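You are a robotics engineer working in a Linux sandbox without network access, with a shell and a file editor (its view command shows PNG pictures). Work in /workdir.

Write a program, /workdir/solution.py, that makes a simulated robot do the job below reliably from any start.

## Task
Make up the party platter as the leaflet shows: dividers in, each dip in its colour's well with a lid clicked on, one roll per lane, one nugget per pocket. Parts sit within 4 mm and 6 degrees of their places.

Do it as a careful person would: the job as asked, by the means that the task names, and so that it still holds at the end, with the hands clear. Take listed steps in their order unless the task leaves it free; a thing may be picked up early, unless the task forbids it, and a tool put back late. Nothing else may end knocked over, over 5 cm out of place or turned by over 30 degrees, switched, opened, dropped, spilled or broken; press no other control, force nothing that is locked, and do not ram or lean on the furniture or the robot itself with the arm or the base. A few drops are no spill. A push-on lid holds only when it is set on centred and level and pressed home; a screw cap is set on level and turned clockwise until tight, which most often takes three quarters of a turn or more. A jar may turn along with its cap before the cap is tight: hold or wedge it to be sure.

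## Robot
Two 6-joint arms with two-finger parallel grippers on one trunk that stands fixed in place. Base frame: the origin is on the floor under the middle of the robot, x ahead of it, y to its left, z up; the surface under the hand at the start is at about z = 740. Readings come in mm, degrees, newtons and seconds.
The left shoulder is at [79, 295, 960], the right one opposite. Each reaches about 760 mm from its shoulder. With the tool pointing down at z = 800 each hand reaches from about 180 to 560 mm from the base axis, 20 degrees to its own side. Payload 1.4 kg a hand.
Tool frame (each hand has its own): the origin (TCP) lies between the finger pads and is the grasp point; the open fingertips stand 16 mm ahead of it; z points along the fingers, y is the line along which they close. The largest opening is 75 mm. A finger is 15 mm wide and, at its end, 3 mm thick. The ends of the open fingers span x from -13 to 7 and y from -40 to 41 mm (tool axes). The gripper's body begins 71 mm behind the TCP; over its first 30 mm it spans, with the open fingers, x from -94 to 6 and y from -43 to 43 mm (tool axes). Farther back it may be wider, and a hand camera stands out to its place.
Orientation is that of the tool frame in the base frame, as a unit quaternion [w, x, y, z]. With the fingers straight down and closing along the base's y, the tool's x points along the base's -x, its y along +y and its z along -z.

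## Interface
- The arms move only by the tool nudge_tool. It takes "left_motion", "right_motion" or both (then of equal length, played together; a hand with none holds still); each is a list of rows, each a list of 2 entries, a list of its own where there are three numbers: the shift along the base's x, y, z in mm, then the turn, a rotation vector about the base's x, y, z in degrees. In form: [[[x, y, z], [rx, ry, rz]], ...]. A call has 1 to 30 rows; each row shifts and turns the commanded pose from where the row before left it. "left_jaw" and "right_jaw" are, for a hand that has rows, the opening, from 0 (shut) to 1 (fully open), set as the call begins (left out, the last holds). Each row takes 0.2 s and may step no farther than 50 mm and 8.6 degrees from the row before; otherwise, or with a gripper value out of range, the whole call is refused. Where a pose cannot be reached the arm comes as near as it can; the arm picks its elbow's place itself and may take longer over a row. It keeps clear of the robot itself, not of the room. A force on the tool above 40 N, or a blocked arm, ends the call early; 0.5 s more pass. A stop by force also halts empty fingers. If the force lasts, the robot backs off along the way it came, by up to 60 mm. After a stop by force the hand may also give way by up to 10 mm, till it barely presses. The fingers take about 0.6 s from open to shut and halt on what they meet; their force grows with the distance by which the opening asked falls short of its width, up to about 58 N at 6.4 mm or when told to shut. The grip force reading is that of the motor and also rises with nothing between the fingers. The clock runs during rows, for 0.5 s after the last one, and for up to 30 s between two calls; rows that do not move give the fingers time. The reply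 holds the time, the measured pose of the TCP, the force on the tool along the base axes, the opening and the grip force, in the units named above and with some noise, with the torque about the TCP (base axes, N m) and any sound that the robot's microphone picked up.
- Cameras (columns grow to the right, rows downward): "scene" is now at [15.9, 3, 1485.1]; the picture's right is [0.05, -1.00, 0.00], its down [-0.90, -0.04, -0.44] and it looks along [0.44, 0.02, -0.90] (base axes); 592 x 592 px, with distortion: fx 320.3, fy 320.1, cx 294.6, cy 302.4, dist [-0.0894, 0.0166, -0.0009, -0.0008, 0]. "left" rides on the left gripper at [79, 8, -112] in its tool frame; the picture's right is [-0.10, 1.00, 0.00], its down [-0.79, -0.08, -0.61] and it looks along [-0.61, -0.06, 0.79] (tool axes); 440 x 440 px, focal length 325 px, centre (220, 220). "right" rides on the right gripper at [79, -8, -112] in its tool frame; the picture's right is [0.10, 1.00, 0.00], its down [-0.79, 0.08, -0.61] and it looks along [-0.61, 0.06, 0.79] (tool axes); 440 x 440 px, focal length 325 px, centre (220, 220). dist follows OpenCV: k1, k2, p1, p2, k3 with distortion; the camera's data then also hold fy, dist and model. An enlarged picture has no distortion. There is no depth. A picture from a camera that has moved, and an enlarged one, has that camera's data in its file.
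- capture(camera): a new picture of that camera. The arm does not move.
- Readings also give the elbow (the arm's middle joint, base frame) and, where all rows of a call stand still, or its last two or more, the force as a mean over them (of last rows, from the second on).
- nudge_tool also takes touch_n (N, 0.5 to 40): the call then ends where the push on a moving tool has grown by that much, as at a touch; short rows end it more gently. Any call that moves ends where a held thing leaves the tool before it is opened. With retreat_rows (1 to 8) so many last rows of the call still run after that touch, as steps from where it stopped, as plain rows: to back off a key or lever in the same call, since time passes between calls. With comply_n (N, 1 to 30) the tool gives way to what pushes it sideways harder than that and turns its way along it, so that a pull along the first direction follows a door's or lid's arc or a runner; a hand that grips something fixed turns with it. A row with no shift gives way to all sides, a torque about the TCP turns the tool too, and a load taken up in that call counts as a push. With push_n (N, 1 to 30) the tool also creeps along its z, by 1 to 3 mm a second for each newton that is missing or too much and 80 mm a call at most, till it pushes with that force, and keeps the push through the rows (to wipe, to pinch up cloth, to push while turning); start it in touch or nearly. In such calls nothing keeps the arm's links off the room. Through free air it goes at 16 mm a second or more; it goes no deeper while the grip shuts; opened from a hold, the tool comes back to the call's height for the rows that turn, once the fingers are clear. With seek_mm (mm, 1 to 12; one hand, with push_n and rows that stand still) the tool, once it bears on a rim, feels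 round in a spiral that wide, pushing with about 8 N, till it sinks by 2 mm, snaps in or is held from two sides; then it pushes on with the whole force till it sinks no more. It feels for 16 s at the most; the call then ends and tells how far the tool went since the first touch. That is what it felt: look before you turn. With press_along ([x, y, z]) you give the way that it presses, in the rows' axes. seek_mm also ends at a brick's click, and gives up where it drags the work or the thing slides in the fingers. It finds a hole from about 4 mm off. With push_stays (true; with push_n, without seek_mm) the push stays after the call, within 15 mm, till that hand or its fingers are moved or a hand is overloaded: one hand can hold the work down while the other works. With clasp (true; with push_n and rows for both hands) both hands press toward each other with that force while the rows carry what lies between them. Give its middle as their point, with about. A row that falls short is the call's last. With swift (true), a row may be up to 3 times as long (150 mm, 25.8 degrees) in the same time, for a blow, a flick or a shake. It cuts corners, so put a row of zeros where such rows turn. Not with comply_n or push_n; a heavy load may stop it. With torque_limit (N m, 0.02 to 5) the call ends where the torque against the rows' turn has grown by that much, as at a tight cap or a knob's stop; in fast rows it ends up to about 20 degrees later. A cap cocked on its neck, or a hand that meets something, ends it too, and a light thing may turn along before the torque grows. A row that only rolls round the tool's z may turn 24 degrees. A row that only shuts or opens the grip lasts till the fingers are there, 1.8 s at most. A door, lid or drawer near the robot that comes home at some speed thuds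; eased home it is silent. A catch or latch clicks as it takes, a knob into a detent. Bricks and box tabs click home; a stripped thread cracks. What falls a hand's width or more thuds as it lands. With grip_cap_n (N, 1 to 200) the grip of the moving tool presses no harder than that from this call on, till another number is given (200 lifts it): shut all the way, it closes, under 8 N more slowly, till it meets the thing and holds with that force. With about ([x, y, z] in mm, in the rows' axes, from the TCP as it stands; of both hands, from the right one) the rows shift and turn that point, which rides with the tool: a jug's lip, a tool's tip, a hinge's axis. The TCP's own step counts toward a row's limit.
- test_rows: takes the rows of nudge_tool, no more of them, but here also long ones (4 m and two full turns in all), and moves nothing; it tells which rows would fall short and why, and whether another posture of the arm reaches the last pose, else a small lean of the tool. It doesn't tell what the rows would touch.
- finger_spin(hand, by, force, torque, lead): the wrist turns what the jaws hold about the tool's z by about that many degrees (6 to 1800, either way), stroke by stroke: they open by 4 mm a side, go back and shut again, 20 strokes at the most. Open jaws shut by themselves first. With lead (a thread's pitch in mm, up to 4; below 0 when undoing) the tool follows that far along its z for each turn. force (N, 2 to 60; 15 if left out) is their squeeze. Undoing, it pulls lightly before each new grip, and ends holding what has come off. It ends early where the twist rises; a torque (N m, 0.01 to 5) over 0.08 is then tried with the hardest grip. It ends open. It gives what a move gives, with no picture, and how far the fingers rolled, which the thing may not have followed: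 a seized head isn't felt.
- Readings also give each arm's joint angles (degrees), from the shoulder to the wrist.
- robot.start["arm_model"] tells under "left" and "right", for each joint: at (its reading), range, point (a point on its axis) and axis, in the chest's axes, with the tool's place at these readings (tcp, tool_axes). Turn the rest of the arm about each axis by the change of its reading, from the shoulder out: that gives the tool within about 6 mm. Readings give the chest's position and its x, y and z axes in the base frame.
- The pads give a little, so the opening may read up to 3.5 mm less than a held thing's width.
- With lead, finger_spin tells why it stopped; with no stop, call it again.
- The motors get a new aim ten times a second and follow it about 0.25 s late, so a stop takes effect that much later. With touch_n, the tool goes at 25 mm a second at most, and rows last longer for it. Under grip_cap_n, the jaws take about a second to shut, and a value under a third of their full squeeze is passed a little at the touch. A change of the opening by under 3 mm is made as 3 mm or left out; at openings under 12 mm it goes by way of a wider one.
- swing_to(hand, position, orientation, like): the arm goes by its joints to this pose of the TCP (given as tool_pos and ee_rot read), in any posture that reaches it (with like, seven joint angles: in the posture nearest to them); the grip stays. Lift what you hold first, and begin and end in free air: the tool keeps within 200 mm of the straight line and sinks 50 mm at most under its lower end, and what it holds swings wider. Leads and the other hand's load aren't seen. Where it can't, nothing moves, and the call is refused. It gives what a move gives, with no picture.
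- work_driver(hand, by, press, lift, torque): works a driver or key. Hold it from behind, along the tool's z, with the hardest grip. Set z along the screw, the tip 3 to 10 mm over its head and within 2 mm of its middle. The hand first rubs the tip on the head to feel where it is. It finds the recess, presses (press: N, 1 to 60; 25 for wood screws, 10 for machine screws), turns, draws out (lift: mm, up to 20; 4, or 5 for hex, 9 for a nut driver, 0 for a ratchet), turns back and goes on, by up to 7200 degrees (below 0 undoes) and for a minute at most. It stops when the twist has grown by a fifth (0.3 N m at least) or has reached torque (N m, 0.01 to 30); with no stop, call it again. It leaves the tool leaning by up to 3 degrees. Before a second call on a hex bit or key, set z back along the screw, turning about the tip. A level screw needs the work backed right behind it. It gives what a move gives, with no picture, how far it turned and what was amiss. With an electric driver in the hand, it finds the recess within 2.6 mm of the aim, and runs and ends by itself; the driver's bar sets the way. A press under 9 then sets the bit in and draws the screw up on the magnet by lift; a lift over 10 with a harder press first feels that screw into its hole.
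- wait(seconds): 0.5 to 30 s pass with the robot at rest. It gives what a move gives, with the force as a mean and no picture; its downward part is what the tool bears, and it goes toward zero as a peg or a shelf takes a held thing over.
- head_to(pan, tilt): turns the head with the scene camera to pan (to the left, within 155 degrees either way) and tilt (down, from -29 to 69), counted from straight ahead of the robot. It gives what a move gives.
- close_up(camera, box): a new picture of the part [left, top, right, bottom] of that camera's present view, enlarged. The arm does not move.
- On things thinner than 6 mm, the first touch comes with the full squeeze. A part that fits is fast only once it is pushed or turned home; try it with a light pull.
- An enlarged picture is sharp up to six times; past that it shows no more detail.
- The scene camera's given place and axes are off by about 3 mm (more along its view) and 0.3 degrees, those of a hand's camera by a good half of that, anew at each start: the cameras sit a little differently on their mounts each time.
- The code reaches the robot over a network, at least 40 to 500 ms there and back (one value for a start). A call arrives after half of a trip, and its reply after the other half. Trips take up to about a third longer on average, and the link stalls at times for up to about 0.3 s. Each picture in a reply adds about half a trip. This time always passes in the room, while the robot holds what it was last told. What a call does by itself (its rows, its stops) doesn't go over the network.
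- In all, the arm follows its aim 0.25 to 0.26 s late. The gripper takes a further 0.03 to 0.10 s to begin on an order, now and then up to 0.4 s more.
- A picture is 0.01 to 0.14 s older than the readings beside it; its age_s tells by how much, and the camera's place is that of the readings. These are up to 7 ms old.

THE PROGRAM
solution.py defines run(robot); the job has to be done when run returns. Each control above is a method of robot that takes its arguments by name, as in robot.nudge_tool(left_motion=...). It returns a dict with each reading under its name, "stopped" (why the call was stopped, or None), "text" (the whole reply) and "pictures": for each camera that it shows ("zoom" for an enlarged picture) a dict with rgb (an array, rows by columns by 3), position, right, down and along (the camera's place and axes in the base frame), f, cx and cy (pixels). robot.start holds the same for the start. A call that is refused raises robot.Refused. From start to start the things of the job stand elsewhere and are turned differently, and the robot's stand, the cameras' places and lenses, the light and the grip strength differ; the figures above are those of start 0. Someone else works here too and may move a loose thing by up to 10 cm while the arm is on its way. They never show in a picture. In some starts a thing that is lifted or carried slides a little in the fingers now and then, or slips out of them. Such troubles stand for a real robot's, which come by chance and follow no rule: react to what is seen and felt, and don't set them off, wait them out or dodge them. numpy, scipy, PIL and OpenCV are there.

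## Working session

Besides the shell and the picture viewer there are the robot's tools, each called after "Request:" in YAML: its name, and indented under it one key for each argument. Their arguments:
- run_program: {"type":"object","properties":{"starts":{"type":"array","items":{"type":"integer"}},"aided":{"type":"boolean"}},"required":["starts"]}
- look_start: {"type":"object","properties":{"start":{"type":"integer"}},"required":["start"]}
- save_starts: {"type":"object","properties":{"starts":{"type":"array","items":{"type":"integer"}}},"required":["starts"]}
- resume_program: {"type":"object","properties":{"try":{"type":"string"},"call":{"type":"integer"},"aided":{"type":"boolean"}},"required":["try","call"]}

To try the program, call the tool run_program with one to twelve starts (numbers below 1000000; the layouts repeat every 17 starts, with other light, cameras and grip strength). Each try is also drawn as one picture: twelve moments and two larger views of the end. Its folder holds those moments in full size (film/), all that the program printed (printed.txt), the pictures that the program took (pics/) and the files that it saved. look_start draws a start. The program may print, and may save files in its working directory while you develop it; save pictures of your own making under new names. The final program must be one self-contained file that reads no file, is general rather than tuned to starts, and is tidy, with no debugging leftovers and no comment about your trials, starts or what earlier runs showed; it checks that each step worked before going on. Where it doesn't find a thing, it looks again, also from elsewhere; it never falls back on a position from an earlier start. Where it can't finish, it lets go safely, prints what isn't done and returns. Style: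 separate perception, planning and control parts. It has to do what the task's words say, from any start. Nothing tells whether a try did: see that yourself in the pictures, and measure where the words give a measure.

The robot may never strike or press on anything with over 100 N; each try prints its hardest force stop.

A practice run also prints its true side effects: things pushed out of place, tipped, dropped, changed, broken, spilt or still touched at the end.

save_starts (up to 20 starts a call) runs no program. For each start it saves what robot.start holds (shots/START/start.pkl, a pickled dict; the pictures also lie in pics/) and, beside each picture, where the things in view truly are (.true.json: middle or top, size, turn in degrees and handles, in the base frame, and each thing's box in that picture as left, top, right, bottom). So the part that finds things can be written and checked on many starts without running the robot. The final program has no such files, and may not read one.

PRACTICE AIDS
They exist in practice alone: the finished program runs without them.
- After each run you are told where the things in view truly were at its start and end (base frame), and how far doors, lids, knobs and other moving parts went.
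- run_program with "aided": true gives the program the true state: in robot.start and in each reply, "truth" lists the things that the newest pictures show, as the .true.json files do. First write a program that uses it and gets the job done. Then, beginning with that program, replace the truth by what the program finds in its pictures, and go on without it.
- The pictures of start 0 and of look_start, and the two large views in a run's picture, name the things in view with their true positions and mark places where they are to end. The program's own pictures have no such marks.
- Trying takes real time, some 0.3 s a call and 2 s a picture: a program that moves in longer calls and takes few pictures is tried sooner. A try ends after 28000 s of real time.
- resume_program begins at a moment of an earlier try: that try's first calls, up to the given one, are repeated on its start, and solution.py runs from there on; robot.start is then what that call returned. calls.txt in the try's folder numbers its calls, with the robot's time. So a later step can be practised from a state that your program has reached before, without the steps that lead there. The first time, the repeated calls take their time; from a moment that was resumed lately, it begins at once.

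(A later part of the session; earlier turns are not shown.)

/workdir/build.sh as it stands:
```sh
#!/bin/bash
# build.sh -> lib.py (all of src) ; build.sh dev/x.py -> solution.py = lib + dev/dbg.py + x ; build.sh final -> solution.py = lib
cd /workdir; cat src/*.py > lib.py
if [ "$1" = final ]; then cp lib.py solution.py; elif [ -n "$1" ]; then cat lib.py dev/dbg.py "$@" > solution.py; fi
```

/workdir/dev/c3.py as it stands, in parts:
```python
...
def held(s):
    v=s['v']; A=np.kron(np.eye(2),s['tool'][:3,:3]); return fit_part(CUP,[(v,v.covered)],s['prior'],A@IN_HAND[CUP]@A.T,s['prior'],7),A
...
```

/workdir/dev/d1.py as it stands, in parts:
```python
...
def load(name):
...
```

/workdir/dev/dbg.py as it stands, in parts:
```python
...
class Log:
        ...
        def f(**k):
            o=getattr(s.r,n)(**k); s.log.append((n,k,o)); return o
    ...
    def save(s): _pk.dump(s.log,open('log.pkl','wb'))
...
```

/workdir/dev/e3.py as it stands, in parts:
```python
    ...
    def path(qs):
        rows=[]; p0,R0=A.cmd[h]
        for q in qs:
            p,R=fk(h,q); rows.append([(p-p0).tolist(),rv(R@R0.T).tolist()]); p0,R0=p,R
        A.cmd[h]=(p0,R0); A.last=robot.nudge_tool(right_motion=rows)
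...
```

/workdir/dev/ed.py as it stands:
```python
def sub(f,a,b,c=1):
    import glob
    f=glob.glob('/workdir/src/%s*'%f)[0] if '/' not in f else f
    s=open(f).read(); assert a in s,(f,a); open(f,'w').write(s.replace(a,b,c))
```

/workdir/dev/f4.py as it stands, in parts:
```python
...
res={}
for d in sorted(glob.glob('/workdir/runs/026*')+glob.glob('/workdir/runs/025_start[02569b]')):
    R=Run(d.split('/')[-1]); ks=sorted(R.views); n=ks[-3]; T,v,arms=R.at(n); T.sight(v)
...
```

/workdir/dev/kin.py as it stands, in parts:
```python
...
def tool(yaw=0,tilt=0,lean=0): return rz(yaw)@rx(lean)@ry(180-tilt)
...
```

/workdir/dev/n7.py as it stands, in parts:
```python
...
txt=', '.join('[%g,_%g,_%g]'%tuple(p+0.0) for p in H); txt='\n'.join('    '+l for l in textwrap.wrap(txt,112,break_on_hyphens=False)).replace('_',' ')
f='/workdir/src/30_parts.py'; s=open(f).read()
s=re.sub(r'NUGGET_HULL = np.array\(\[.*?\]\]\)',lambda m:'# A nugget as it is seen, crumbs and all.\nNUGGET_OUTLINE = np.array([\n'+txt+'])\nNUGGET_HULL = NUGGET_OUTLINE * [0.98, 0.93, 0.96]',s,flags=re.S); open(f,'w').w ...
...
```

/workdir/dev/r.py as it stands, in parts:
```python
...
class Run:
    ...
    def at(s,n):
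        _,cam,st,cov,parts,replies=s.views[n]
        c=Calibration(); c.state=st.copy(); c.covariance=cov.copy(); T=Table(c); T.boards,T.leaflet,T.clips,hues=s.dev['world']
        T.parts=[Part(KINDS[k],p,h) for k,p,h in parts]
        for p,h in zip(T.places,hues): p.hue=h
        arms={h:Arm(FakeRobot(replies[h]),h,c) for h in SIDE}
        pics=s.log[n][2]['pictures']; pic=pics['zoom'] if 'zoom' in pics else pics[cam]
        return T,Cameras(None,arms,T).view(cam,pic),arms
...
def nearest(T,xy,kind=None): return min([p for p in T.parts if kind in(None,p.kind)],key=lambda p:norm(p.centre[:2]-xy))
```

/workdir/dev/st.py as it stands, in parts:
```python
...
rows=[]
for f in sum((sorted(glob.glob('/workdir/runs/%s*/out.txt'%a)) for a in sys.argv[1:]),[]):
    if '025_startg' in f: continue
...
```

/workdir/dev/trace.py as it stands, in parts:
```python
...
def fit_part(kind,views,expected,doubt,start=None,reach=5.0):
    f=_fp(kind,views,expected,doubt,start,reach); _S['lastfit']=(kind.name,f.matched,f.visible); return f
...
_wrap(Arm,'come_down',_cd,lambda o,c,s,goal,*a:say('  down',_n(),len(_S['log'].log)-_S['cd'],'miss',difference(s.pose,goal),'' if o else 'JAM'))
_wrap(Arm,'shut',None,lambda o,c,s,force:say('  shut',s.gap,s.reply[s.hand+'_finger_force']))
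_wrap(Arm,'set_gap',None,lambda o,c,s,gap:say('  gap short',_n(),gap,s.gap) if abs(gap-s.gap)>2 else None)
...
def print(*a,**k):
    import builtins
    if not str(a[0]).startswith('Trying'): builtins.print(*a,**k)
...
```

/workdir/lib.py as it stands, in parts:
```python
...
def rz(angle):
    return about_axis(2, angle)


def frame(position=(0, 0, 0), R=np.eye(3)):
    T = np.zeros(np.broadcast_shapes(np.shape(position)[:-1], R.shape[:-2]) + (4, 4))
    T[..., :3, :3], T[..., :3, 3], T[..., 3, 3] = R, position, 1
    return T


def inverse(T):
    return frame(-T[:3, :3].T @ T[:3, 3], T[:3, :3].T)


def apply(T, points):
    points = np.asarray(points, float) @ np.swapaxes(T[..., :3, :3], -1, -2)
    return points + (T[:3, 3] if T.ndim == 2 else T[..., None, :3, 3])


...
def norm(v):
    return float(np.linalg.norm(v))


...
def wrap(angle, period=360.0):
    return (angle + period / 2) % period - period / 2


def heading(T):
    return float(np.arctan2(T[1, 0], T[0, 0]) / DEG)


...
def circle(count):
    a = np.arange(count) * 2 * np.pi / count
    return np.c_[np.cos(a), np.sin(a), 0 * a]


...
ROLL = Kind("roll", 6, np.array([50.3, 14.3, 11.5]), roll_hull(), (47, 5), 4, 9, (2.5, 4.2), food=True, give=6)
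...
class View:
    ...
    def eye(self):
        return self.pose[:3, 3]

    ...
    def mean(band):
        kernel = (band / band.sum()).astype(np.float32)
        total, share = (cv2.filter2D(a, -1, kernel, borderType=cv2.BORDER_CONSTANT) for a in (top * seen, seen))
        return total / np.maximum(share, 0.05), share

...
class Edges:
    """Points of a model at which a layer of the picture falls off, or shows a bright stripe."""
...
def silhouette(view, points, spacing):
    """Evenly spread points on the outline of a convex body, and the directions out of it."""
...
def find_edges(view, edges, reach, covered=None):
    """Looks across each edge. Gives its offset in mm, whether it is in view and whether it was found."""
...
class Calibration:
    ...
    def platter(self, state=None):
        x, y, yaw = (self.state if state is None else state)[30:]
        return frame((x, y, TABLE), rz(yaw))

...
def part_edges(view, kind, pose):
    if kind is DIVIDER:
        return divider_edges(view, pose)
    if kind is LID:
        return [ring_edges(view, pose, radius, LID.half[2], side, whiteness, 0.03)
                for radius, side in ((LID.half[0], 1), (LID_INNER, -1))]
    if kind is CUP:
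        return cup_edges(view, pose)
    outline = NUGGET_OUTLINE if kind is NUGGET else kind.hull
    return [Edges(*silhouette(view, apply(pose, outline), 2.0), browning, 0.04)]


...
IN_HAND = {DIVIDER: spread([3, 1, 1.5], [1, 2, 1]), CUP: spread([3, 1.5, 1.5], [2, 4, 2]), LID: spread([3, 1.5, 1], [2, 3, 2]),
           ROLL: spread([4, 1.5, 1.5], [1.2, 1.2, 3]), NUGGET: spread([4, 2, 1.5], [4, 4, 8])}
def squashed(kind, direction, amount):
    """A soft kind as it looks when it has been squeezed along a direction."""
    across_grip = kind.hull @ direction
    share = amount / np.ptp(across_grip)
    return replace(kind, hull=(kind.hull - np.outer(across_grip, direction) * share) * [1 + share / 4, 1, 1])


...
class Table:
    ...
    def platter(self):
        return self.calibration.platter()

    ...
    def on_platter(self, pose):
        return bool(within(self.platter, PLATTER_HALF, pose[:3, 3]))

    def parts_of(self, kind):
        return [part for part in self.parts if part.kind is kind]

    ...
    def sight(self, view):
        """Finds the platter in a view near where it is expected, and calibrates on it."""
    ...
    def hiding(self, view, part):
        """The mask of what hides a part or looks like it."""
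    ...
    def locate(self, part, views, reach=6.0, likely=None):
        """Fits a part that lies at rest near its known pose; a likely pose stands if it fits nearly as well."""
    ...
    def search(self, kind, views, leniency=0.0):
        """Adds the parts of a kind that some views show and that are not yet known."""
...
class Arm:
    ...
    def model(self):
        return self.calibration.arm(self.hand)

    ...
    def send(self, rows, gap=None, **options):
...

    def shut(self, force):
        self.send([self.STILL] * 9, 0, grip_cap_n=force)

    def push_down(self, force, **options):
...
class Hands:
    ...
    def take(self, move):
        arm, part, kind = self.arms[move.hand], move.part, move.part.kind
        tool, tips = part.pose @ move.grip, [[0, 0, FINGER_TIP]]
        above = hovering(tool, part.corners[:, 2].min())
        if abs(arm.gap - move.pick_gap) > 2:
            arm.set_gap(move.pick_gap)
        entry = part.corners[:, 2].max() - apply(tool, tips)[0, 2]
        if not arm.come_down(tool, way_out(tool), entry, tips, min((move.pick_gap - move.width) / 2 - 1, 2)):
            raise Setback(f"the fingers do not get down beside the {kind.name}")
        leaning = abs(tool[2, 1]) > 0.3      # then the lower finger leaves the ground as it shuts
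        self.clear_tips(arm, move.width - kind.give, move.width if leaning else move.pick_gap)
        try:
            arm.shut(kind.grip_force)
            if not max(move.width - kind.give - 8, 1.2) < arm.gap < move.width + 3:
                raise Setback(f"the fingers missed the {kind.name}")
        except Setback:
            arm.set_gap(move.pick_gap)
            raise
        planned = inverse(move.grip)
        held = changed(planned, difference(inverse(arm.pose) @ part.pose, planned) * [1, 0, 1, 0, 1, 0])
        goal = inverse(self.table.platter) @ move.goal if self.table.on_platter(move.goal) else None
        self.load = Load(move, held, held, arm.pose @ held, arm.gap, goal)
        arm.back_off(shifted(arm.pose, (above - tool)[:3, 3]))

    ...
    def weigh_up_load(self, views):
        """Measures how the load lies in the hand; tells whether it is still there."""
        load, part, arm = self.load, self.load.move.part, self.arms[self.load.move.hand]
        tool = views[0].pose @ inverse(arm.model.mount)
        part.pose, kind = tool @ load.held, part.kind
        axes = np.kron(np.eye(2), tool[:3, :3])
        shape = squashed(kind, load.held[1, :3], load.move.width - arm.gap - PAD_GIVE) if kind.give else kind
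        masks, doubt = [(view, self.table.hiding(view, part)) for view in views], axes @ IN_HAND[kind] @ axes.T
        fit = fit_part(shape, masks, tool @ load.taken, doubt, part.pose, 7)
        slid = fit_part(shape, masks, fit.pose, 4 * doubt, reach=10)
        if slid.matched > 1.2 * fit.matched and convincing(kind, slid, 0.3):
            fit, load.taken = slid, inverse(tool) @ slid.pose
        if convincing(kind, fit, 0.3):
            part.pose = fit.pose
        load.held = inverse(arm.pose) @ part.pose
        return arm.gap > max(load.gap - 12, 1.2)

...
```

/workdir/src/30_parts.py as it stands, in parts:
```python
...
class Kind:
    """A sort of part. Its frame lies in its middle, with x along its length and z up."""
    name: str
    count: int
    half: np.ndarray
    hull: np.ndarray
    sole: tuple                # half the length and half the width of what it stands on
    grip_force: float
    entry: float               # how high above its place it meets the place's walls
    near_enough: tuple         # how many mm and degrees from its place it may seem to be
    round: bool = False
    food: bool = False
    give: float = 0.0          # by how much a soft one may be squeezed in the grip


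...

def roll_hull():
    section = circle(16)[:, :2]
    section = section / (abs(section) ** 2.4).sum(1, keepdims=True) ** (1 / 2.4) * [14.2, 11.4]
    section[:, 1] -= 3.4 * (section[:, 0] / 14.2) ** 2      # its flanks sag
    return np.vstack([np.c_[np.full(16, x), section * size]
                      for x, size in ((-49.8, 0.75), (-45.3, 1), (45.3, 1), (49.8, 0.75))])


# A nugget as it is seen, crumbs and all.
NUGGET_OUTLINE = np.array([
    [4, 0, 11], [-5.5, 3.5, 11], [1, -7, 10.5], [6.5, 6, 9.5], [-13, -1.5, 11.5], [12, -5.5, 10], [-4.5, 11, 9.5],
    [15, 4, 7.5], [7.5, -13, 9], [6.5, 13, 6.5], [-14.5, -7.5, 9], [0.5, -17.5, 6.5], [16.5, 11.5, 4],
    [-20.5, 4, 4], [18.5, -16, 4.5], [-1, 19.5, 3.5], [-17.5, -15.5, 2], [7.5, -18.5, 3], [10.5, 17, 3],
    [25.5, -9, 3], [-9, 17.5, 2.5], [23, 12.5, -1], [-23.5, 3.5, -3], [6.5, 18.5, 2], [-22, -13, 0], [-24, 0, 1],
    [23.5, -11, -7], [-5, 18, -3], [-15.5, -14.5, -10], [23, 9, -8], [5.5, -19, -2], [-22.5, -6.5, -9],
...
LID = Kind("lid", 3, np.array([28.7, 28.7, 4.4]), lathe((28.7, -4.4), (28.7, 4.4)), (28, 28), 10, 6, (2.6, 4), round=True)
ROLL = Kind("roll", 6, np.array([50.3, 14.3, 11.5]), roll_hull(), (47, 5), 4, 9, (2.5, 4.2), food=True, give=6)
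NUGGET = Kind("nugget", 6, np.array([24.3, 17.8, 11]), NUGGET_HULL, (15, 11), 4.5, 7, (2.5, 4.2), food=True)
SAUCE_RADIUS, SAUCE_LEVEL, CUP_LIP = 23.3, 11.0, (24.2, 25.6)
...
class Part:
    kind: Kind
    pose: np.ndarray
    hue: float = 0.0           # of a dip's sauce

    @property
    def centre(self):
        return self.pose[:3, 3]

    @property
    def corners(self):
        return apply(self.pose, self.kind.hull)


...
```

View /workdir/tmp/a.png

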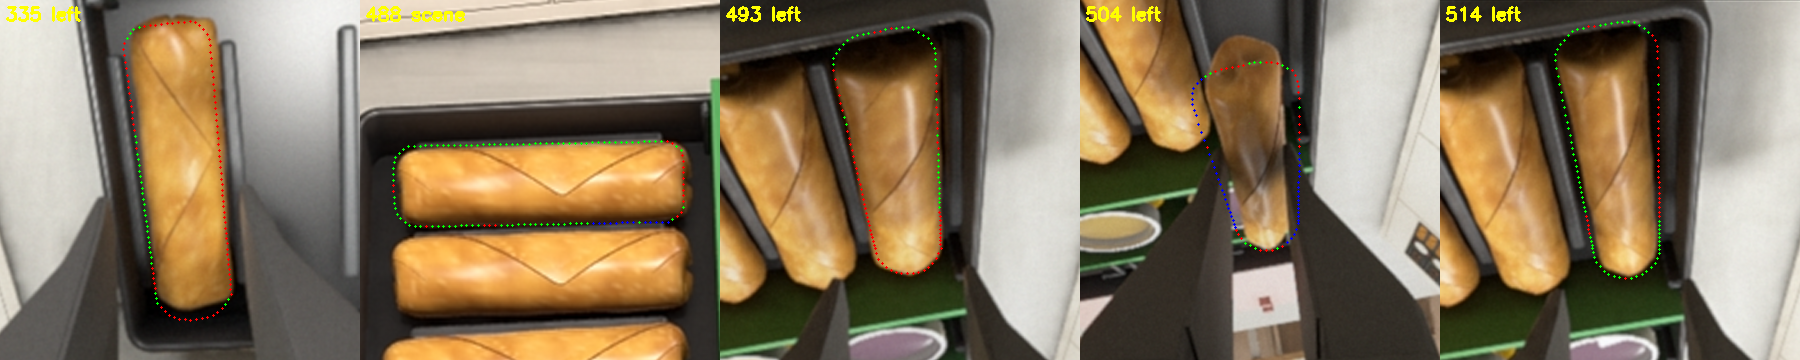

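```bash
cd /workdir/dev; cat > f5.py <<'E'
from r import *
import glob,lib
def hull0():
    s=circle(16)[:,:2]; s=s/(abs(s)**2.4).sum(1,keepdims=True)**(1/2.4)*[14.2,11.4]; s[:,1]-=1.7*(s[:,0]/14.2)**2
    return np.vstack([np.c_[np.full(16,x),s*k] for x,k in((-49.8,.75),(-45.3,1),(45.3,1),(49.8,.75))])
K=replace(ROLL,hull=hull0()); D=[]
for d in sorted(glob.glob('/workdir/runs/026*')+glob.glob('/workdir/runs/027*')):
    if d.endswith('start24'): continue
    R=Run(d.split('/')[-1]); ks=sorted(R.views)
    tp=[t for _,_,o in R.log[-40:] for t in o.get('truth',[]) or [] if 'party' in t['name']][-1]
    T,v,arms=R.at(ks[-3]); T.sight(v); P=T.platter.copy(); Pt=P.copy(); Pt[:2,3]=tp['centre'][:2]
    import re; puts=[int(m) for m in re.findall(r'MOVE . roll[^\n]*\n(?:  [^\n]*\n)*?  put #(\d+)',open(d+'/out.txt').read())]
    for n in puts[:6]+[ks[-3]]:
        if n not in R.views: continue
        T,v,arms=R.at(n)
        if not T.sight(v): continue
        for t in R.log[n][2].get('truth',[]):
            if 'roll' in t['name'] and t['tilt']<4 and T.on_platter(frame(t['centre'])):
                pose=T.platter@inverse(Pt)@frame((*t['centre'][:2],757.5),rz(t['yaw'])); p=nearest(T,pose[:2,3],ROLL)
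                e=Edges(*silhouette(v,apply(pose,K.hull),2.0),browning,0.04); o,vis,f=find_edges(v,e,3.5,T.hiding(v,p))
                if f.sum()>60:
                    m=e.outward[f]@pose[:3,:3]; x=apply(inverse(pose),e.points[f]); D.append(np.c_[m,(m*x).sum(1)+o[f],np.full(f.sum(),v.camera=='scene'),np.full(f.sum(),len(D))])
np.save('../tmp/rolls.npy',np.vstack(D)); print(len(D))
E
python3 f5.py; cat > f6.py <<'E'
import numpy as np
from scipy.optimize import least_squares
np.set_printoptions(precision=2,suppress=True)
D=np.load('../tmp/rolls.npy'); m,h,sc=D[:,:3],D[:,3],D[:,4]>0
a=np.arange(16)*np.pi/8; C=np.c_[np.cos(a),np.sin(a)]
def hull(p):
    w,top,bot,mid,e,L,l,k,dz=p; s=C/(abs(C)**e).sum(1,keepdims=True)**(1/e)
    s=np.c_[s[:,0]*w,mid+s[:,1]*np.where(s[:,1]>0,top-mid,bot+mid)]
    return np.vstack([np.c_[np.full(16,x),s*q+[0,z]] for x,q,z in((-L,k,dz),(-l,1,0),(l,1,0),(L,k,dz))])
def res(p): return h-(m@hull(p[:9]).T).max(1)-np.where(sc,p[9],p[10])
def rep(r):
    for nm,s in(('scene',sc),('hand',~sc)):
        print('  ',nm,'rms %.2f'%np.sqrt(np.mean(np.minimum(r[s]**2,4))),[('%s %.2f'%(n,np.median(r[s&q]))) for n,q in(('side-up',(abs(m[:,0])<.3)&(m[:,2]>.15)),('side',(abs(m[:,0])<.3)&(abs(m[:,2])<=.15)),('side-dn',(abs(m[:,0])<.3)&(m[:,2]<-.15)),('end-up',(abs(m[:,1])<.4)&(m[:,2]>.3)),('end',(abs(m[:,1])<.4)&(abs(m[:,2])<=.3)),('end-dn',(abs(m[:,1])<.4)&(m[:,2]<-.3))) if (s&q).sum()>30])
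p0=np.array([14.2,11.4,11.4,0,2.4,49.8,45.3,.75,0,0,0]); rep(res(p0))
o=least_squares(lambda p:np.r_[res(p),(p-p0)*np.r_[1,1,30,1,3,1,1,10,1,30,30]],p0,loss='soft_l1',f_scale=.7); print(o.x); rep(res(o.x))
E
python3 f6.py
```

```text
416
   scene rms 1.40 ['side-up -0.97', 'side-dn 2.29', 'end-up -0.03', 'end 0.45']
   hand rms 1.30 ['side-up -0.42', 'side 1.31', 'side-dn 2.19', 'end-up 0.01', 'end 0.56', 'end-dn 0.60']
[10.44  3.85 14.19 -2.95  1.64 45.42 43.19  0.78  3.01  5.1   5.18]
   scene rms 0.61 ['side-up 0.05', 'side-dn -0.05', 'end-up 0.16', 'end 0.07']
   hand rms 0.80 ['side-up -0.04', 'side 0.01', 'side-dn 0.10', 'end-up 0.04', 'end -0.02', 'end-dn -0.34']
```

```bash
cd /workdir/dev; sed -i 's/np.r_\[1,1,30,1,3,1,1,10,1,30,30\]/np.r_[1,1,3,1,3,1,1,10,1,300,300]/; s/o=least_squares(lambda p:np.r_\[res(p),(p-p0)\*\(.*\)\],p0,loss=.soft_l1.,f_scale=.7)/o=least_squares(lambda p:np.r_[np.sign(res(p))*np.sqrt(np.log1p(res(p)**2\/.5)),(p-p0)*\1],p0)/' f6.py; cat >> f6.py <<'E'
p=o.x.copy(); 
def hs():
    s=C/(abs(C)**2.4).sum(1,keepdims=True)**(1/2.4)*[14.2,11.4]; s[:,1]-=3.4*(s[:,0]/14.2)**2
    return np.vstack([np.c_[np.full(16,x),s*k] for x,k in((-49.8,.75),(-45.3,1),(45.3,1),(49.8,.75))])
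print('sagged'); rep(h-(m@hs().T).max(1))
side=abs(m[:,0])<.15; ang=np.degrees(np.arctan2(m[:,2],abs(m[:,1])))
for a0 in range(-50,60,10):
    s=side&(ang>=a0)&(ang<a0+10); print(a0,[(int((s&q).sum()),np.median(h[s&q]).round(1)) for q in(sc,~sc) if (s&q).any()],(np.array([[0,np.cos(np.radians(a0+5)),np.sin(np.radians(a0+5))]])@hull(p0[:9]).T).max().round(1))
E
python3 f6.py
```

```text
   scene rms 1.40 ['side-up -0.97', 'side-dn 2.29', 'end-up -0.03', 'end 0.45']
   hand rms 1.30 ['side-up -0.42', 'side 1.31', 'side-dn 2.19', 'end-up 0.01', 'end 0.56', 'end-dn 0.60']
[15.69  8.5  18.55 -2.78  1.79 50.23 45.06  0.69  2.64 -0.    0.  ]
   scene rms 0.62 ['side-up -0.00', 'side-dn -0.06', 'end-up -0.15', 'end 0.06']
   hand rms 0.81 ['side-up -0.01', 'side -0.06', 'side-dn 0.12', 'end-up -0.06', 'end 0.00', 'end-dn -0.16']
sagged
   scene rms 0.90 ['side-up 0.35', 'side-dn 0.93', 'end-up 0.29', 'end 0.48']
   hand rms 1.22 ['side-up 0.67', 'side 1.46', 'side-dn 1.14', 'end-up 0.26', 'end 0.43', 'end-dn 0.39']
-50 [] 13.6
-40 [(1072, np.float64(16.5)), (712, np.float64(16.5))] 13.7
-30 [(3060, np.float64(16.5)), (2145, np.float64(16.7))] 14.2
-20 [(675, np.float64(15.7)), (2798, np.float64(16.1))] 14.2
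-10 [(2340, np.float64(15.8))] 14.1
0 [(8468, np.float64(15.4))] 14.1
10 [(353, np.float64(14.3)), (3620, np.float64(14.4))] 14.2
20 [(2733, np.float64(13.2)), (2859, np.float64(13.3))] 14.2
30 [(1541, np.float64(12.6)), (907, np.float64(12.6))] 13.7
40 [(62, np.float64(13.0))] 13.6
50 [] 13.1
```

```bash
cd /workdir/dev; cat > f7.py <<'E'
exec(open('f6.py').read().split('def hull')[0]); exec('def rep'+open('f6.py').read().split('def rep')[1].split('p0=')[0])
def hull(p):
    s=p[:10].reshape(5,2); s=np.vstack([s,s*[-1,1]]); L,l,k,dz=p[10:]
    return np.vstack([np.c_[np.full(10,x),s*q+[0,z]] for x,q,z in((-L,k,dz),(-l,1,0),(l,1,0),(L,k,dz))])
p0=np.array([4,10.5,10.5,7,14,0,14.5,-6,9,-11,49.8,45.3,.75,0])
res=lambda p:h-(m@hull(p).T).max(1)-.5
o=least_squares(lambda p:np.r_[np.sign(res(p))*np.sqrt(np.log1p(res(p)**2/.5)),(p-p0)*np.r_[[8]*10,3,3,60,8]],p0); print(o.x); rep(res(o.x))
E
python3 f7.py
```

```text
[  3.98  10.33  10.24   6.65  15.    -1.52  14.31  -7.14   9.04 -11.92
  49.78  45.02   0.73   0.65]
   scene rms 0.63 ['side-up -0.04', 'side-dn -0.06', 'end-up -0.16', 'end 0.02']
   hand rms 0.82 ['side-up -0.10', 'side 0.08', 'side-dn 0.08', 'end-up -0.14', 'end 0.02', 'end-dn 0.06']
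```

```bash
cd /workdir; cat > tmp/e1.py <<'E'
import sys,re; sys.path[:0]=['dev']
from ed import *
s=open('src/30_parts.py').read(); a=s.index('def roll_hull'); b=s.index('# A nugget as it is seen')
sub('30',s[a:b],'''def roll_shape(*half_section):
    section = np.vstack([half_section, np.multiply(half_section, (-1, 1))])
    return np.vstack([np.c_[np.full(len(section), x), section * size]
                      for x, size in ((-49.8, 0.74), (-45.1, 1), (45.1, 1), (49.8, 0.74))])


# A roll as the fingers meet it, and as it is seen, with its flanks sagging.
ROLL_HULL = roll_shape((0, 11.4), (6.4, 10.7), (10.6, 8.5), (13.3, 5.1), (14.2, 0), (13.3, -5.1), (10.6, -8.5), (6.4, -10.7), (0, -11.4))
ROLL_OUTLINE = roll_shape((4, 10.4), (10.2, 6.7), (15, -1.5), (14.3, -7), (9, -11.4))

''')
sub('30','''    food: bool = False
    give: float = 0.0          # by how much a soft one may be squeezed in the grip
''','''    outline: np.ndarray = None     # of a piece of food
    give: float = 0.0          # by how much a soft one may be squeezed in the grip

    @property
    def food(self):
        return self.outline is not None
''')
sub('30','roll_hull(), (47, 5), 4, 9, (2.5, 4.2), food=True, give=6)','ROLL_HULL, (47, 5), 4, 9, (2.5, 4.2), outline=ROLL_OUTLINE, give=5.6)')
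sub('30','(2.5, 4.2), food=True)','(2.5, 4.2), outline=NUGGET_OUTLINE)')
sub('55','''    outline = NUGGET_OUTLINE if kind is NUGGET else kind.hull
    return [Edges(*silhouette(view, apply(pose, outline), 2.0), browning, 0.04)]''','''    return [Edges(*silhouette(view, apply(pose, kind.outline), 2.0), browning, 0.04)]''')
sub('55','''    across_grip = kind.hull @ direction
    share = amount / np.ptp(across_grip)
    return replace(kind, hull=(kind.hull - np.outer(across_grip, direction) * share) * [1 + share / 4, 1, 1])''','''    across_grip = kind.outline @ direction
    share = amount / np.ptp(across_grip)
    return replace(kind, outline=(kind.outline - np.outer(across_grip, direction) * share) * [1 + share / 4, 1, 1])''')
sub('80','''    def shut(self, force):
        self.send([self.STILL] * 9, 0, grip_cap_n=force)
''','''    def shut(self, force, gap):
        self.send([self.STILL] * 9, gap, grip_cap_n=force)
''')
sub('80','''    @property
    def clicked(self):''','''    @property
    def grips(self):
        return self.gap > 1.2 and self.reply[self.hand + "_finger_force"] > 1

    @property
    def clicked(self):''')
sub('85','''            arm.shut(kind.grip_force)
            if not max(move.width - kind.give - 8, 1.2) < arm.gap < move.width + 3:
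''','''            arm.shut(kind.grip_force, move.width - kind.give if kind.give else 0)
            if not (arm.grips and move.width - 8 < arm.gap < move.width + 3):
''')
sub('85','return arm.gap > max(load.gap - 12, 1.2)','return arm.grips and arm.gap > load.gap - 12')
sub('dev/trace.py',"lambda o,c,s,force:say","lambda o,c,s,force,gap:say")
E
python3 tmp/e1.py; ./build.sh; cd dev; cat > f8.py <<'E'
from r import *
import glob,re,lib
np.set_printoptions(precision=2,suppress=True)
shapes={'old':ROLL_HULL,'new':ROLL_OUTLINE.copy()}; res={}
class Cam: pass
for d in sorted(glob.glob('/workdir/runs/027*'))[:8]:
    R=Run(d.split('/')[-1]); ks=sorted(R.views); txt=open(d+'/out.txt').read()
    tp=[t for _,_,o in R.log[-40:] for t in o.get('truth',[]) or [] if 'party' in t['name']][-1]
    blocks=[b for b in re.findall(r'MOVE . roll[^\n]*\n(?:  [^\n]*\n)*',txt) if ' put #' in b and '*' not in b]
    for what,n in [(w,int(re.search(w+r' #(\d+)',b)[1])) for b in blocks for w in('put','held')]+[('scene',ks[-3])]:
        if n not in R.views: continue
        T,v,arms=R.at(n)
        if not T.sight(v): continue
        dp=np.r_[T.platter[:2,3]-tp['centre'][:2],0]
        ts=[t for t in R.log[n][2].get('truth',[]) if 'roll' in t['name'] and T.on_platter(frame(t['centre'])) and (t['centre'][2]>780)==(what=='held')]
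        if what=='put': ts=sorted(ts,key=lambda t:norm(np.array(t['centre'])-arms[v.camera].pose[:3,3]))[:1]
        for t in ts:
            p=nearest(T,np.array(t['centre'][:2]),ROLL) if what!='held' else max(T.parts_of(ROLL),key=lambda p:p.centre[2])
            for nm,sh in shapes.items():
                object.__setattr__(ROLL,'outline',sh)
                if what=='held':
                    arm=arms[v.camera]; tool=v.pose@inverse(arm.model.mount); held=inverse(arm.pose)@p.pose; ax=np.kron(np.eye(2),tool[:3,:3])
                    f=fit_part(squashed(ROLL,held[1,:3],28.4-arm.gap-1),[(v,T.hiding(v,p))],tool@held,ax@IN_HAND[ROLL]@ax.T,None,7)
                else: f=T.locate(p,[v])
                res.setdefault((what,nm),[]).append([*(f.pose[:3,3]-t['centre']-dp),wrap(heading(f.pose)-t['yaw'],180),np.degrees(f.pose[2,0]),f.share])
for k,e in res.items(): e=np.array(e); print(k,len(e),e.mean(0),e.std(0),'rms pitch %.1f'%np.sqrt((e[:,4]**2).mean()))
E
python3 f8.py
```

```text
Traceback (most recent call last):
  File "/workdir/dev/f8.py", line 22, in <module>
    arm=arms[v.camera]; tool=v.pose@inverse(arm.model.mount); held=inverse(arm.pose)@p.pose; ax=np.kron(np.eye(2),tool[:3,:3])
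        ~~~~^^^^^^^^^^
KeyError: 'scene'
```

```bash
cd /workdir; ls; wc -l src/*; cat dev/f8.py
```

```text
build.sh
dev
lib.py
mont.py
out.txt
pics
runs
shots
solution.py
src
start0
tmp
   137 src/10_geometry.py
   116 src/20_robot.py
   123 src/30_parts.py
   259 src/40_views.py
   159 src/50_platter.py
   178 src/55_sight.py
    30 src/57_furniture.py
   240 src/60_table.py
    44 src/65_cameras.py
   152 src/70_room.py
   236 src/75_moves.py
   138 src/80_arm.py
   287 src/85_handling.py
   208 src/90_job.py
  2307 total
from r import *
import glob,re,lib
np.set_printoptions(precision=2,suppress=True)
shapes={'old':ROLL_HULL,'new':ROLL_OUTLINE.copy()}; res={}
class Cam: pass
for d in sorted(glob.glob('/workdir/runs/027*'))[:8]:
    R=Run(d.split('/')[-1]); ks=sorted(R.views); txt=open(d+'/out.txt').read()
    tp=[t for _,_,o in R.log[-40:] for t in o.get('truth',[]) or [] if 'party' in t['name']][-1]
    blocks=[b for b in re.findall(r'MOVE . roll[^\n]*\n(?:  [^\n]*\n)*',txt) if ' put #' in b and '*' not in b]
    for what,n in [(w,int(re.search(w+r' #(\d+)',b)[1])) for b in blocks for w in('put','held')]+[('scene',ks[-3])]:
        if n not in R.views: continue
        T,v,arms=R.at(n)
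        if not T.sight(v): continue
        dp=np.r_[T.platter[:2,3]-tp['centre'][:2],0]
        ts=[t for t in R.log[n][2].get('truth',[]) if 'roll' in t['name'] and T.on_platter(frame(t['centre'])) and (t['centre'][2]>780)==(what=='held')]
        if what=='put': ts=sorted(ts,key=lambda t:norm(np.array(t['centre'])-arms[v.camera].pose[:3,3]))[:1]
        for t in ts:
            p=nearest(T,np.array(t['centre'][:2]),ROLL) if what!='held' else max(T.parts_of(ROLL),key=lambda p:p.centre[2])
            for nm,sh in shapes.items():
                object.__setattr__(ROLL,'outline',sh)
                if what=='held':
                    arm=arms[v.camera]; tool=v.pose@inverse(arm.model.mount); held=inverse(arm.pose)@p.pose; ax=np.kron(np.eye(2),tool[:3,:3])
                    f=fit_part(squashed(ROLL,held[1,:3],28.4-arm.gap-1),[(v,T.hiding(v,p))],tool@held,ax@IN_HAND[ROLL]@ax.T,None,7)
                else: f=T.locate(p,[v])
                res.setdefault((what,nm),[]).append([*(f.pose[:3,3]-t['centre']-dp),wrap(heading(f.pose)-t['yaw'],180),np.degrees(f.pose[2,0]),f.share])
for k,e in res.items(): e=np.array(e); print(k,len(e),e.mean(0),e.std(0),'rms pitch %.1f'%np.sqrt((e[:,4]**2).mean()))
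```

```bash
cd /workdir; cat src/10* src/20* src/30*
```

```text
"""Makes up the party platter: dividers, dips, lids, rolls and nuggets, in the leaflet's order.

Lengths are in mm and angles in degrees. A pose is a 4 x 4 matrix; a small change of a pose is six
numbers, a shift and a rotation vector along the base's axes, about the pose's own origin. Most
functions of a pose also take a stack of poses.
"""
import copy
import itertools
from contextlib import suppress
from dataclasses import dataclass, replace

import cv2
import numpy as np
from scipy.optimize import linprog

# ======================================================================================
# Geometry
# ======================================================================================

UP = np.array([0.0, 0.0, 1.0])
DEG = np.pi / 180


def rot(vector):
    return cv2.Rodrigues(np.asarray(vector, float) * DEG)[0]


def rotvec(R):
    return cv2.Rodrigues(np.ascontiguousarray(R))[0].ravel() / DEG


def about_axis(axis, angle):
    angle = np.asarray(angle, float) * DEG
    i, j = (axis + 1) % 3, (axis + 2) % 3
    R = np.zeros(angle.shape + (3, 3))
    R[..., axis, axis] = 1
    R[..., i, i] = R[..., j, j] = np.cos(angle)
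    R[..., j, i], R[..., i, j] = np.sin(angle), -np.sin(angle)
    return R


def rx(angle):
    return about_axis(0, angle)


def ry(angle):
    return about_axis(1, angle)


def rz(angle):
    return about_axis(2, angle)


def frame(position=(0, 0, 0), R=np.eye(3)):
    T = np.zeros(np.broadcast_shapes(np.shape(position)[:-1], R.shape[:-2]) + (4, 4))
    T[..., :3, :3], T[..., :3, 3], T[..., 3, 3] = R, position, 1
    return T


def inverse(T):
    return frame(-T[:3, :3].T @ T[:3, 3], T[:3, :3].T)


def apply(T, points):
    points = np.asarray(points, float) @ np.swapaxes(T[..., :3, :3], -1, -2)
    return points + (T[:3, 3] if T.ndim == 2 else T[..., None, :3, 3])


def shifted(T, shift):
    return frame(T[..., :3, 3] + shift, T[..., :3, :3])


def changed(T, change):
    return frame(T[:3, 3] + change[:3], rot(change[3:]) @ T[:3, :3])


def difference(A, B):
    """The change that takes pose B to pose A."""
    return np.r_[A[:3, 3] - B[:3, 3], rotvec(A[:3, :3] @ B[:3, :3].T)]


def lever(arm):
    """Turns a change about one point into the same change about a point `arm` farther on."""
    A = np.eye(6)
    A[:3, 3:] = np.cross(np.eye(3), arm).T * DEG
    return A


def norm(v):
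    return float(np.linalg.norm(v))


def unit(v):
    return v / np.maximum(np.linalg.norm(v, axis=-1, keepdims=True), 1e-9)


def wrap(angle, period=360.0):
    return (angle + period / 2) % period - period / 2


def heading(T):
    return float(np.arctan2(T[1, 0], T[0, 0]) / DEG)


def slant(T):
    return float(np.arccos(np.clip(T[2, 2], -1, 1)) / DEG)


def circle(count):
    a = np.arange(count) * 2 * np.pi / count
    return np.c_[np.cos(a), np.sin(a), 0 * a]


def box(low, high):
    return np.array(list(itertools.product(*zip(low, high))), float)


def block(half):
    return box(-np.asarray(half), half)


def combinations(*choices):
    """Every way to take one of each list, as one array for each list."""
    return np.array(list(itertools.product(*choices)), float).T


def surface(low, high, step):
    """Points on the faces of a box."""
    axes = [np.linspace(a, b, int((b - a) / step) + 2) for a, b in zip(low, high)]
    points = combinations(*axes).T
    return points[((points == low) | (points == high)).any(1)]


def ramp(value, start, end):
    return np.clip((value - start) / (end - start), 0, 1)


# ======================================================================================
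# The robot's build
# ======================================================================================

SIDE = {"left": -1, "right": 1}
JOINT_LOW = np.array([-148.0, -88, 32, -87, 4, -116])
JOINT_HIGH = np.array([173.0, 118, 170, 87, 176, 116])
UPPER_ARM, FOREARM, WRIST_LINK = 264.0, np.array([-60.0, 0, 245]), 74.0
WRIST_TO_TCP = np.array([44.0, 0, 166.25])
FULL_GAP = 75.0
FINGER_TIP = 16.0
PAD_GIVE = 1.0

# A finger as the hand's camera sees it; y counts outward from the pad.
FINGER_OUTLINE = np.array([[5.5, 0.6, 15.6], [8.8, 1.7, 11.3], [8.5, 4.4, -4.6], [8.3, 12.8, -29.7],
                           [9.4, 22, -53], [8.2, 24, -64.8], [-60, 3, -70], [-41.2, 2, -25.2],
                           [-15.5, 0.7, 2.4], [-6.8, 0.8, 14]])
PLATE_LOW, PLATE_HIGH = np.array([-110.0, -430, 796]), np.array([160.0, 430, 857])   # the arms stand on it


def shoulder(hand):
    return np.array([60.0, -300.0 * SIDE[hand], 960.0])


def pointing(yaw=0.0, tilt=0.0, lean=0.0):
    """Fingers down, tilted away from the camera's side and leaning along the closing line."""
    return rz(yaw) @ rx(lean) @ ry(180 - tilt)


def camera_mount(hand):
    s = -SIDE[hand]
    axes = np.array([[-0.0975 * s, 0.9952, 0], [-0.7872, -0.077 * s, -0.6119], [-0.609, -0.0598 * s, 0.7909]])
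    return frame([79, 7.7 * s, -112.5], rot(rotvec(axes.T)))


def chain(hand, q):
    """The joints' origins from the shoulder to the wrist, and the tool's pose."""
    s, q = SIDE[hand], np.moveaxis(q, -1, 0)
    R = rz(s * q[0])
    points = [shoulder(hand) + R @ [20, 0, 0]]
    for angle, link in zip(q[1:4], (UPPER_ARM * UP, FOREARM, WRIST_LINK * UP)):
        R = R @ ry(angle)
        points.append(points[-1] + R @ link)
    R = R @ rx(s * (q[4] - 90)) @ rz(s * q[5])
    return np.array(points), frame(points[-1] + R @ WRIST_TO_TCP, R)


def forward(hand, q):
    return chain(hand, q)[1]


def solve_joints(hand, T):
    """Joint angles for one tool pose or a stack of them; NaN where the arm is too short."""
    s = SIDE[hand]
    R = T[..., :3, :3]
    w = T[..., :3, 3] - R @ WRIST_TO_TCP - shoulder(hand)
    azimuth = np.arctan2(w[..., 1], w[..., 0])
    c, n = np.cos(azimuth)[..., None], np.sin(azimuth)[..., None]
    ahead, across = c * R[..., 0, :] + n * R[..., 1, :], c * R[..., 1, :] - n * R[..., 0, :]
    pitch = np.arctan2(ahead[..., 2], R[..., 2, 2]) % (2 * np.pi)
    r = np.hypot(w[..., 0], w[..., 1]) - 20 - WRIST_LINK * np.sin(pitch)
    z = w[..., 2] - WRIST_LINK * np.cos(pitch)
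    length = norm(FOREARM)
    cosine = (r * r + z * z - UPPER_ARM ** 2 - length ** 2) / (2 * UPPER_ARM * length)
    bend = np.arccos(np.where(abs(cosine) <= 1, cosine, np.nan))
    q2 = np.arctan2(r, z) - np.arctan2(length * np.sin(bend), UPPER_ARM + length * np.cos(bend))
    q3 = bend + np.arctan2(-FOREARM[0], FOREARM[2])
    q5 = np.pi / 2 - s * np.arcsin(np.clip(across[..., 2], -1, 1))
    q6 = s * np.arctan2(across[..., 0], across[..., 1])
    return np.stack([s * azimuth, q2, q3, pitch - q2 - q3, q5, q6], -1) / DEG


def droop(hand, q):
    """How far the hand's weight bends each joint beyond its reading."""
    points, tool = chain(hand, q)
    weight_at = points[-1] + tool[:3, :3] @ [5, 0, 55]
    levers = (weight_at - points[:3]) @ rz(SIDE[hand] * q[0])[:, 0]
    return np.r_[0, levers * [0.0017, -0.0023, 0.0097] + [-0.14, 0.89, -0.17], 0, 0]


class ArmModel:
    """Links an arm's readings to its true pose, given its twelve errors.

    These are an offset on each joint, a shift of the arm as a whole and a shift of its camera.
    The readings are trimmed so that the joints' offsets do not move the tool straight ahead of
    the shoulder.
    """
    DOUBT = [0.3] * 3 + [2.1] * 3 + [0.7] * 3 + [1.4] * 3

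    def __init__(self, hand, errors):
        self.hand, self.offsets = hand, errors[:6]
        ahead = frame(shoulder(hand) + [340, 0, -160], pointing())
        trim = ahead[:3, 3] - forward(hand, solve_joints(hand, ahead) + self.offsets)[:3, 3]
        root = shoulder(hand) + trim + errors[6:9] + [0.1, 0.5 * SIDE[hand], -2.9]
        self.base = frame(root, ry(-1.0)) @ frame(-shoulder(hand))
        self.mount = shifted(camera_mount(hand), errors[9:])

    def true_pose(self, read):
        q = read + self.offsets
        return self.base @ forward(self.hand, q + droop(self.hand, q))

    def rough_pose(self, q):
        return self.base @ forward(self.hand, q + self.offsets)

    def rough_joints(self, true):
        """The readings at a true pose, but for the droop."""
        return solve_joints(self.hand, inverse(self.base) @ true) - self.offsets

    def joints(self, true):
        q = self.rough_joints(true)
        if np.isnan(q).any():
            return q
        bent = q + self.offsets
        return q - droop(self.hand, bent - droop(self.hand, bent))


# ======================================================================================
# The platter and its parts
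# ======================================================================================

TABLE = 740.0
BOARD, BOARD_HALF = 8.0, np.array([172.5, 128.0])
BOARD_TOP = block([*BOARD_HALF, 0])[[0, 2, 6, 4]] + UP * BOARD
LEAFLET = np.array([(x, y, z) for y in (-210, 210) for x, z in ((0, 0), (150, 262), (190, 0))], float)

# The platter's frame lies on the table under its middle, with y toward the lanes.
PLATTER_HALF = np.array([125.1, 170.0])
FLOOR, RIB_TOP, RING_TOP, RIM_TOP = 6.0, 11.2, 16.4, 26.6
RING_INNER, RING_OUTER = 22.45, 33.95
WELLS = [(x, 0.0) for x in (78.0, 0.0, -78.0)]
SLOTS = [(0.0, 42.4), (0.0, -42.4)]
LANE_PITCH, RIB_SPAN = 39.45, (62.4, 149.1)
LANES = [(k * LANE_PITCH, 106.0) for k in (2.5, 1.5, 0.5, -0.5, -1.5, -2.5)]
POCKETS = [(x, y) for y in (-136.0, -78.0) for x in (78.0, 0.0, -78.0)]
POCKET_HALF = np.array([31.5, 24.5])


def platter_relief(points):
    """The platter's height at points of its own frame."""
    x, y = points[..., 0], points[..., 1]
    rim = outside_box(points, PLATTER_HALF)
    low_walls = (abs(wrap(x, LANE_PITCH)) < 1.7) & (y > RIB_SPAN[0]) & (y < RIB_SPAN[1])
    high_walls = abs(abs(y) - SLOTS[0][1]) < 6
    for pocket in POCKETS:
        low_walls |= abs(outside_box(points[..., :2] - pocket, POCKET_HALF)) < 1.7
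    for well in WELLS:
        high_walls |= abs(np.hypot(x - well[0], y - well[1]) - (RING_INNER + RING_OUTER) / 2) < 6
    return np.select([rim > 0, rim > -3.2, high_walls, low_walls], [0, RIM_TOP, RING_TOP, RIB_TOP], FLOOR)


@dataclass(frozen=True, eq=False)
class Kind:
    """A sort of part. Its frame lies in its middle, with x along its length and z up."""
    name: str
    count: int
    half: np.ndarray
    hull: np.ndarray
    sole: tuple                # half the length and half the width of what it stands on
    grip_force: float
    entry: float               # how high above its place it meets the place's walls
    near_enough: tuple         # how many mm and degrees from its place it may seem to be
    round: bool = False
    outline: np.ndarray = None     # of a piece of food
    give: float = 0.0          # by how much a soft one may be squeezed in the grip

    @property
    def food(self):
        return self.outline is not None


def lathe(*rings, count=16):
    return np.vstack([circle(count) * radius + UP * z for radius, z in rings])


def roll_shape(*half_section):
    section = np.vstack([half_section, np.multiply(half_section, (-1, 1))])
    return np.vstack([np.c_[np.full(len(section), x), section * size]
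                      for x, size in ((-49.8, 0.74), (-45.1, 1), (45.1, 1), (49.8, 0.74))])


# A roll as the fingers meet it, and as it is seen, with its flanks sagging.
ROLL_HULL = roll_shape((0, 11.4), (6.4, 10.7), (10.6, 8.5), (13.3, 5.1), (14.2, 0), (13.3, -5.1), (10.6, -8.5), (6.4, -10.7), (0, -11.4))
ROLL_OUTLINE = roll_shape((4, 10.4), (10.2, 6.7), (15, -1.5), (14.3, -7), (9, -11.4))

# A nugget as it is seen, crumbs and all.
NUGGET_OUTLINE = np.array([
    [4, 0, 11], [-5.5, 3.5, 11], [1, -7, 10.5], [6.5, 6, 9.5], [-13, -1.5, 11.5], [12, -5.5, 10], [-4.5, 11, 9.5],
    [15, 4, 7.5], [7.5, -13, 9], [6.5, 13, 6.5], [-14.5, -7.5, 9], [0.5, -17.5, 6.5], [16.5, 11.5, 4],
    [-20.5, 4, 4], [18.5, -16, 4.5], [-1, 19.5, 3.5], [-17.5, -15.5, 2], [7.5, -18.5, 3], [10.5, 17, 3],
    [25.5, -9, 3], [-9, 17.5, 2.5], [23, 12.5, -1], [-23.5, 3.5, -3], [6.5, 18.5, 2], [-22, -13, 0], [-24, 0, 1],
    [23.5, -11, -7], [-5, 18, -3], [-15.5, -14.5, -10], [23, 9, -8], [5.5, -19, -2], [-22.5, -6.5, -9],
    [24, -10, -8.5], [-9.5, 16, -4.5], [-3.5, -16, -8.5], [21.5, 14.5, -7], [-23, 3, -9], [15, -16, -6],
    [-7.5, -12.5, -11.5], [-13, 3.5, -10], [3, 8, -10.5], [7, -1, -11], [-2.5, 2.5, -11]])
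NUGGET_HULL = NUGGET_OUTLINE * [0.98, 0.93, 0.96]

DIVIDER = Kind("divider", 2, np.array([120, 2, 19.0]), block([120, 2, 19]), (120, 2), 45, 21, (3.8, 3))
CUP = Kind("dip", 3, np.array([25.5, 25.5, 16]), lathe((20, -16), (25.5, 16), count=32), (20, 20), 10, 10.5, (4, 8), round=True)
LID = Kind("lid", 3, np.array([28.7, 28.7, 4.4]), lathe((28.7, -4.4), (28.7, 4.4)), (28, 28), 10, 6, (2.6, 4), round=True)
ROLL = Kind("roll", 6, np.array([50.3, 14.3, 11.5]), ROLL_HULL, (47, 5), 4, 9, (2.5, 4.2), outline=ROLL_OUTLINE, give=5.6)
NUGGET = Kind("nugget", 6, np.array([24.3, 17.8, 11]), NUGGET_HULL, (15, 11), 4.5, 7, (2.5, 4.2), outline=NUGGET_OUTLINE)
SAUCE_RADIUS, SAUCE_LEVEL, CUP_LIP = 23.3, 11.0, (24.2, 25.6)
LID_INNER, LID_OVERLAP = 26.1, 6.0
DIVIDER_RIDGE = 119.4, 2.0, 16.5                   # where a divider's ends and its top edge show
CLIP_RAIL = box((-110, -8, -19), (110, 8, -6))     # holds the clips in which a divider stands at first

LEAFLET_STEPS = [(DIVIDER, SLOTS), (CUP, WELLS), (LID, WELLS), (ROLL, LANES), (NUGGET, POCKETS)]


@dataclass(eq=False)
class Part:
    kind: Kind
    pose: np.ndarray
    hue: float = 0.0           # of a dip's sauce

    @property
    def centre(self):
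        return self.pose[:3, 3]

    @property
    def corners(self):
        return apply(self.pose, self.kind.hull)


@dataclass(eq=False)
class Place:
    """Where the leaflet wants a part, in the platter's frame."""
    kind: Kind
    pose: np.ndarray
    hue: float = 0.0           # of a well's ring
    clicked: bool = False      # the lid at this place has gone home
    balked: bool = False       # it has been pressed in vain
    tries: int = 0

    @classmethod
    def at(cls, kind, spot):
        foot = FLOOR + (2 * CUP.half[2] - LID_OVERLAP if kind is LID else 0)
        return cls(kind, frame((*spot, foot + kind.half[2]), rz(90 if kind is ROLL else 0)))
```

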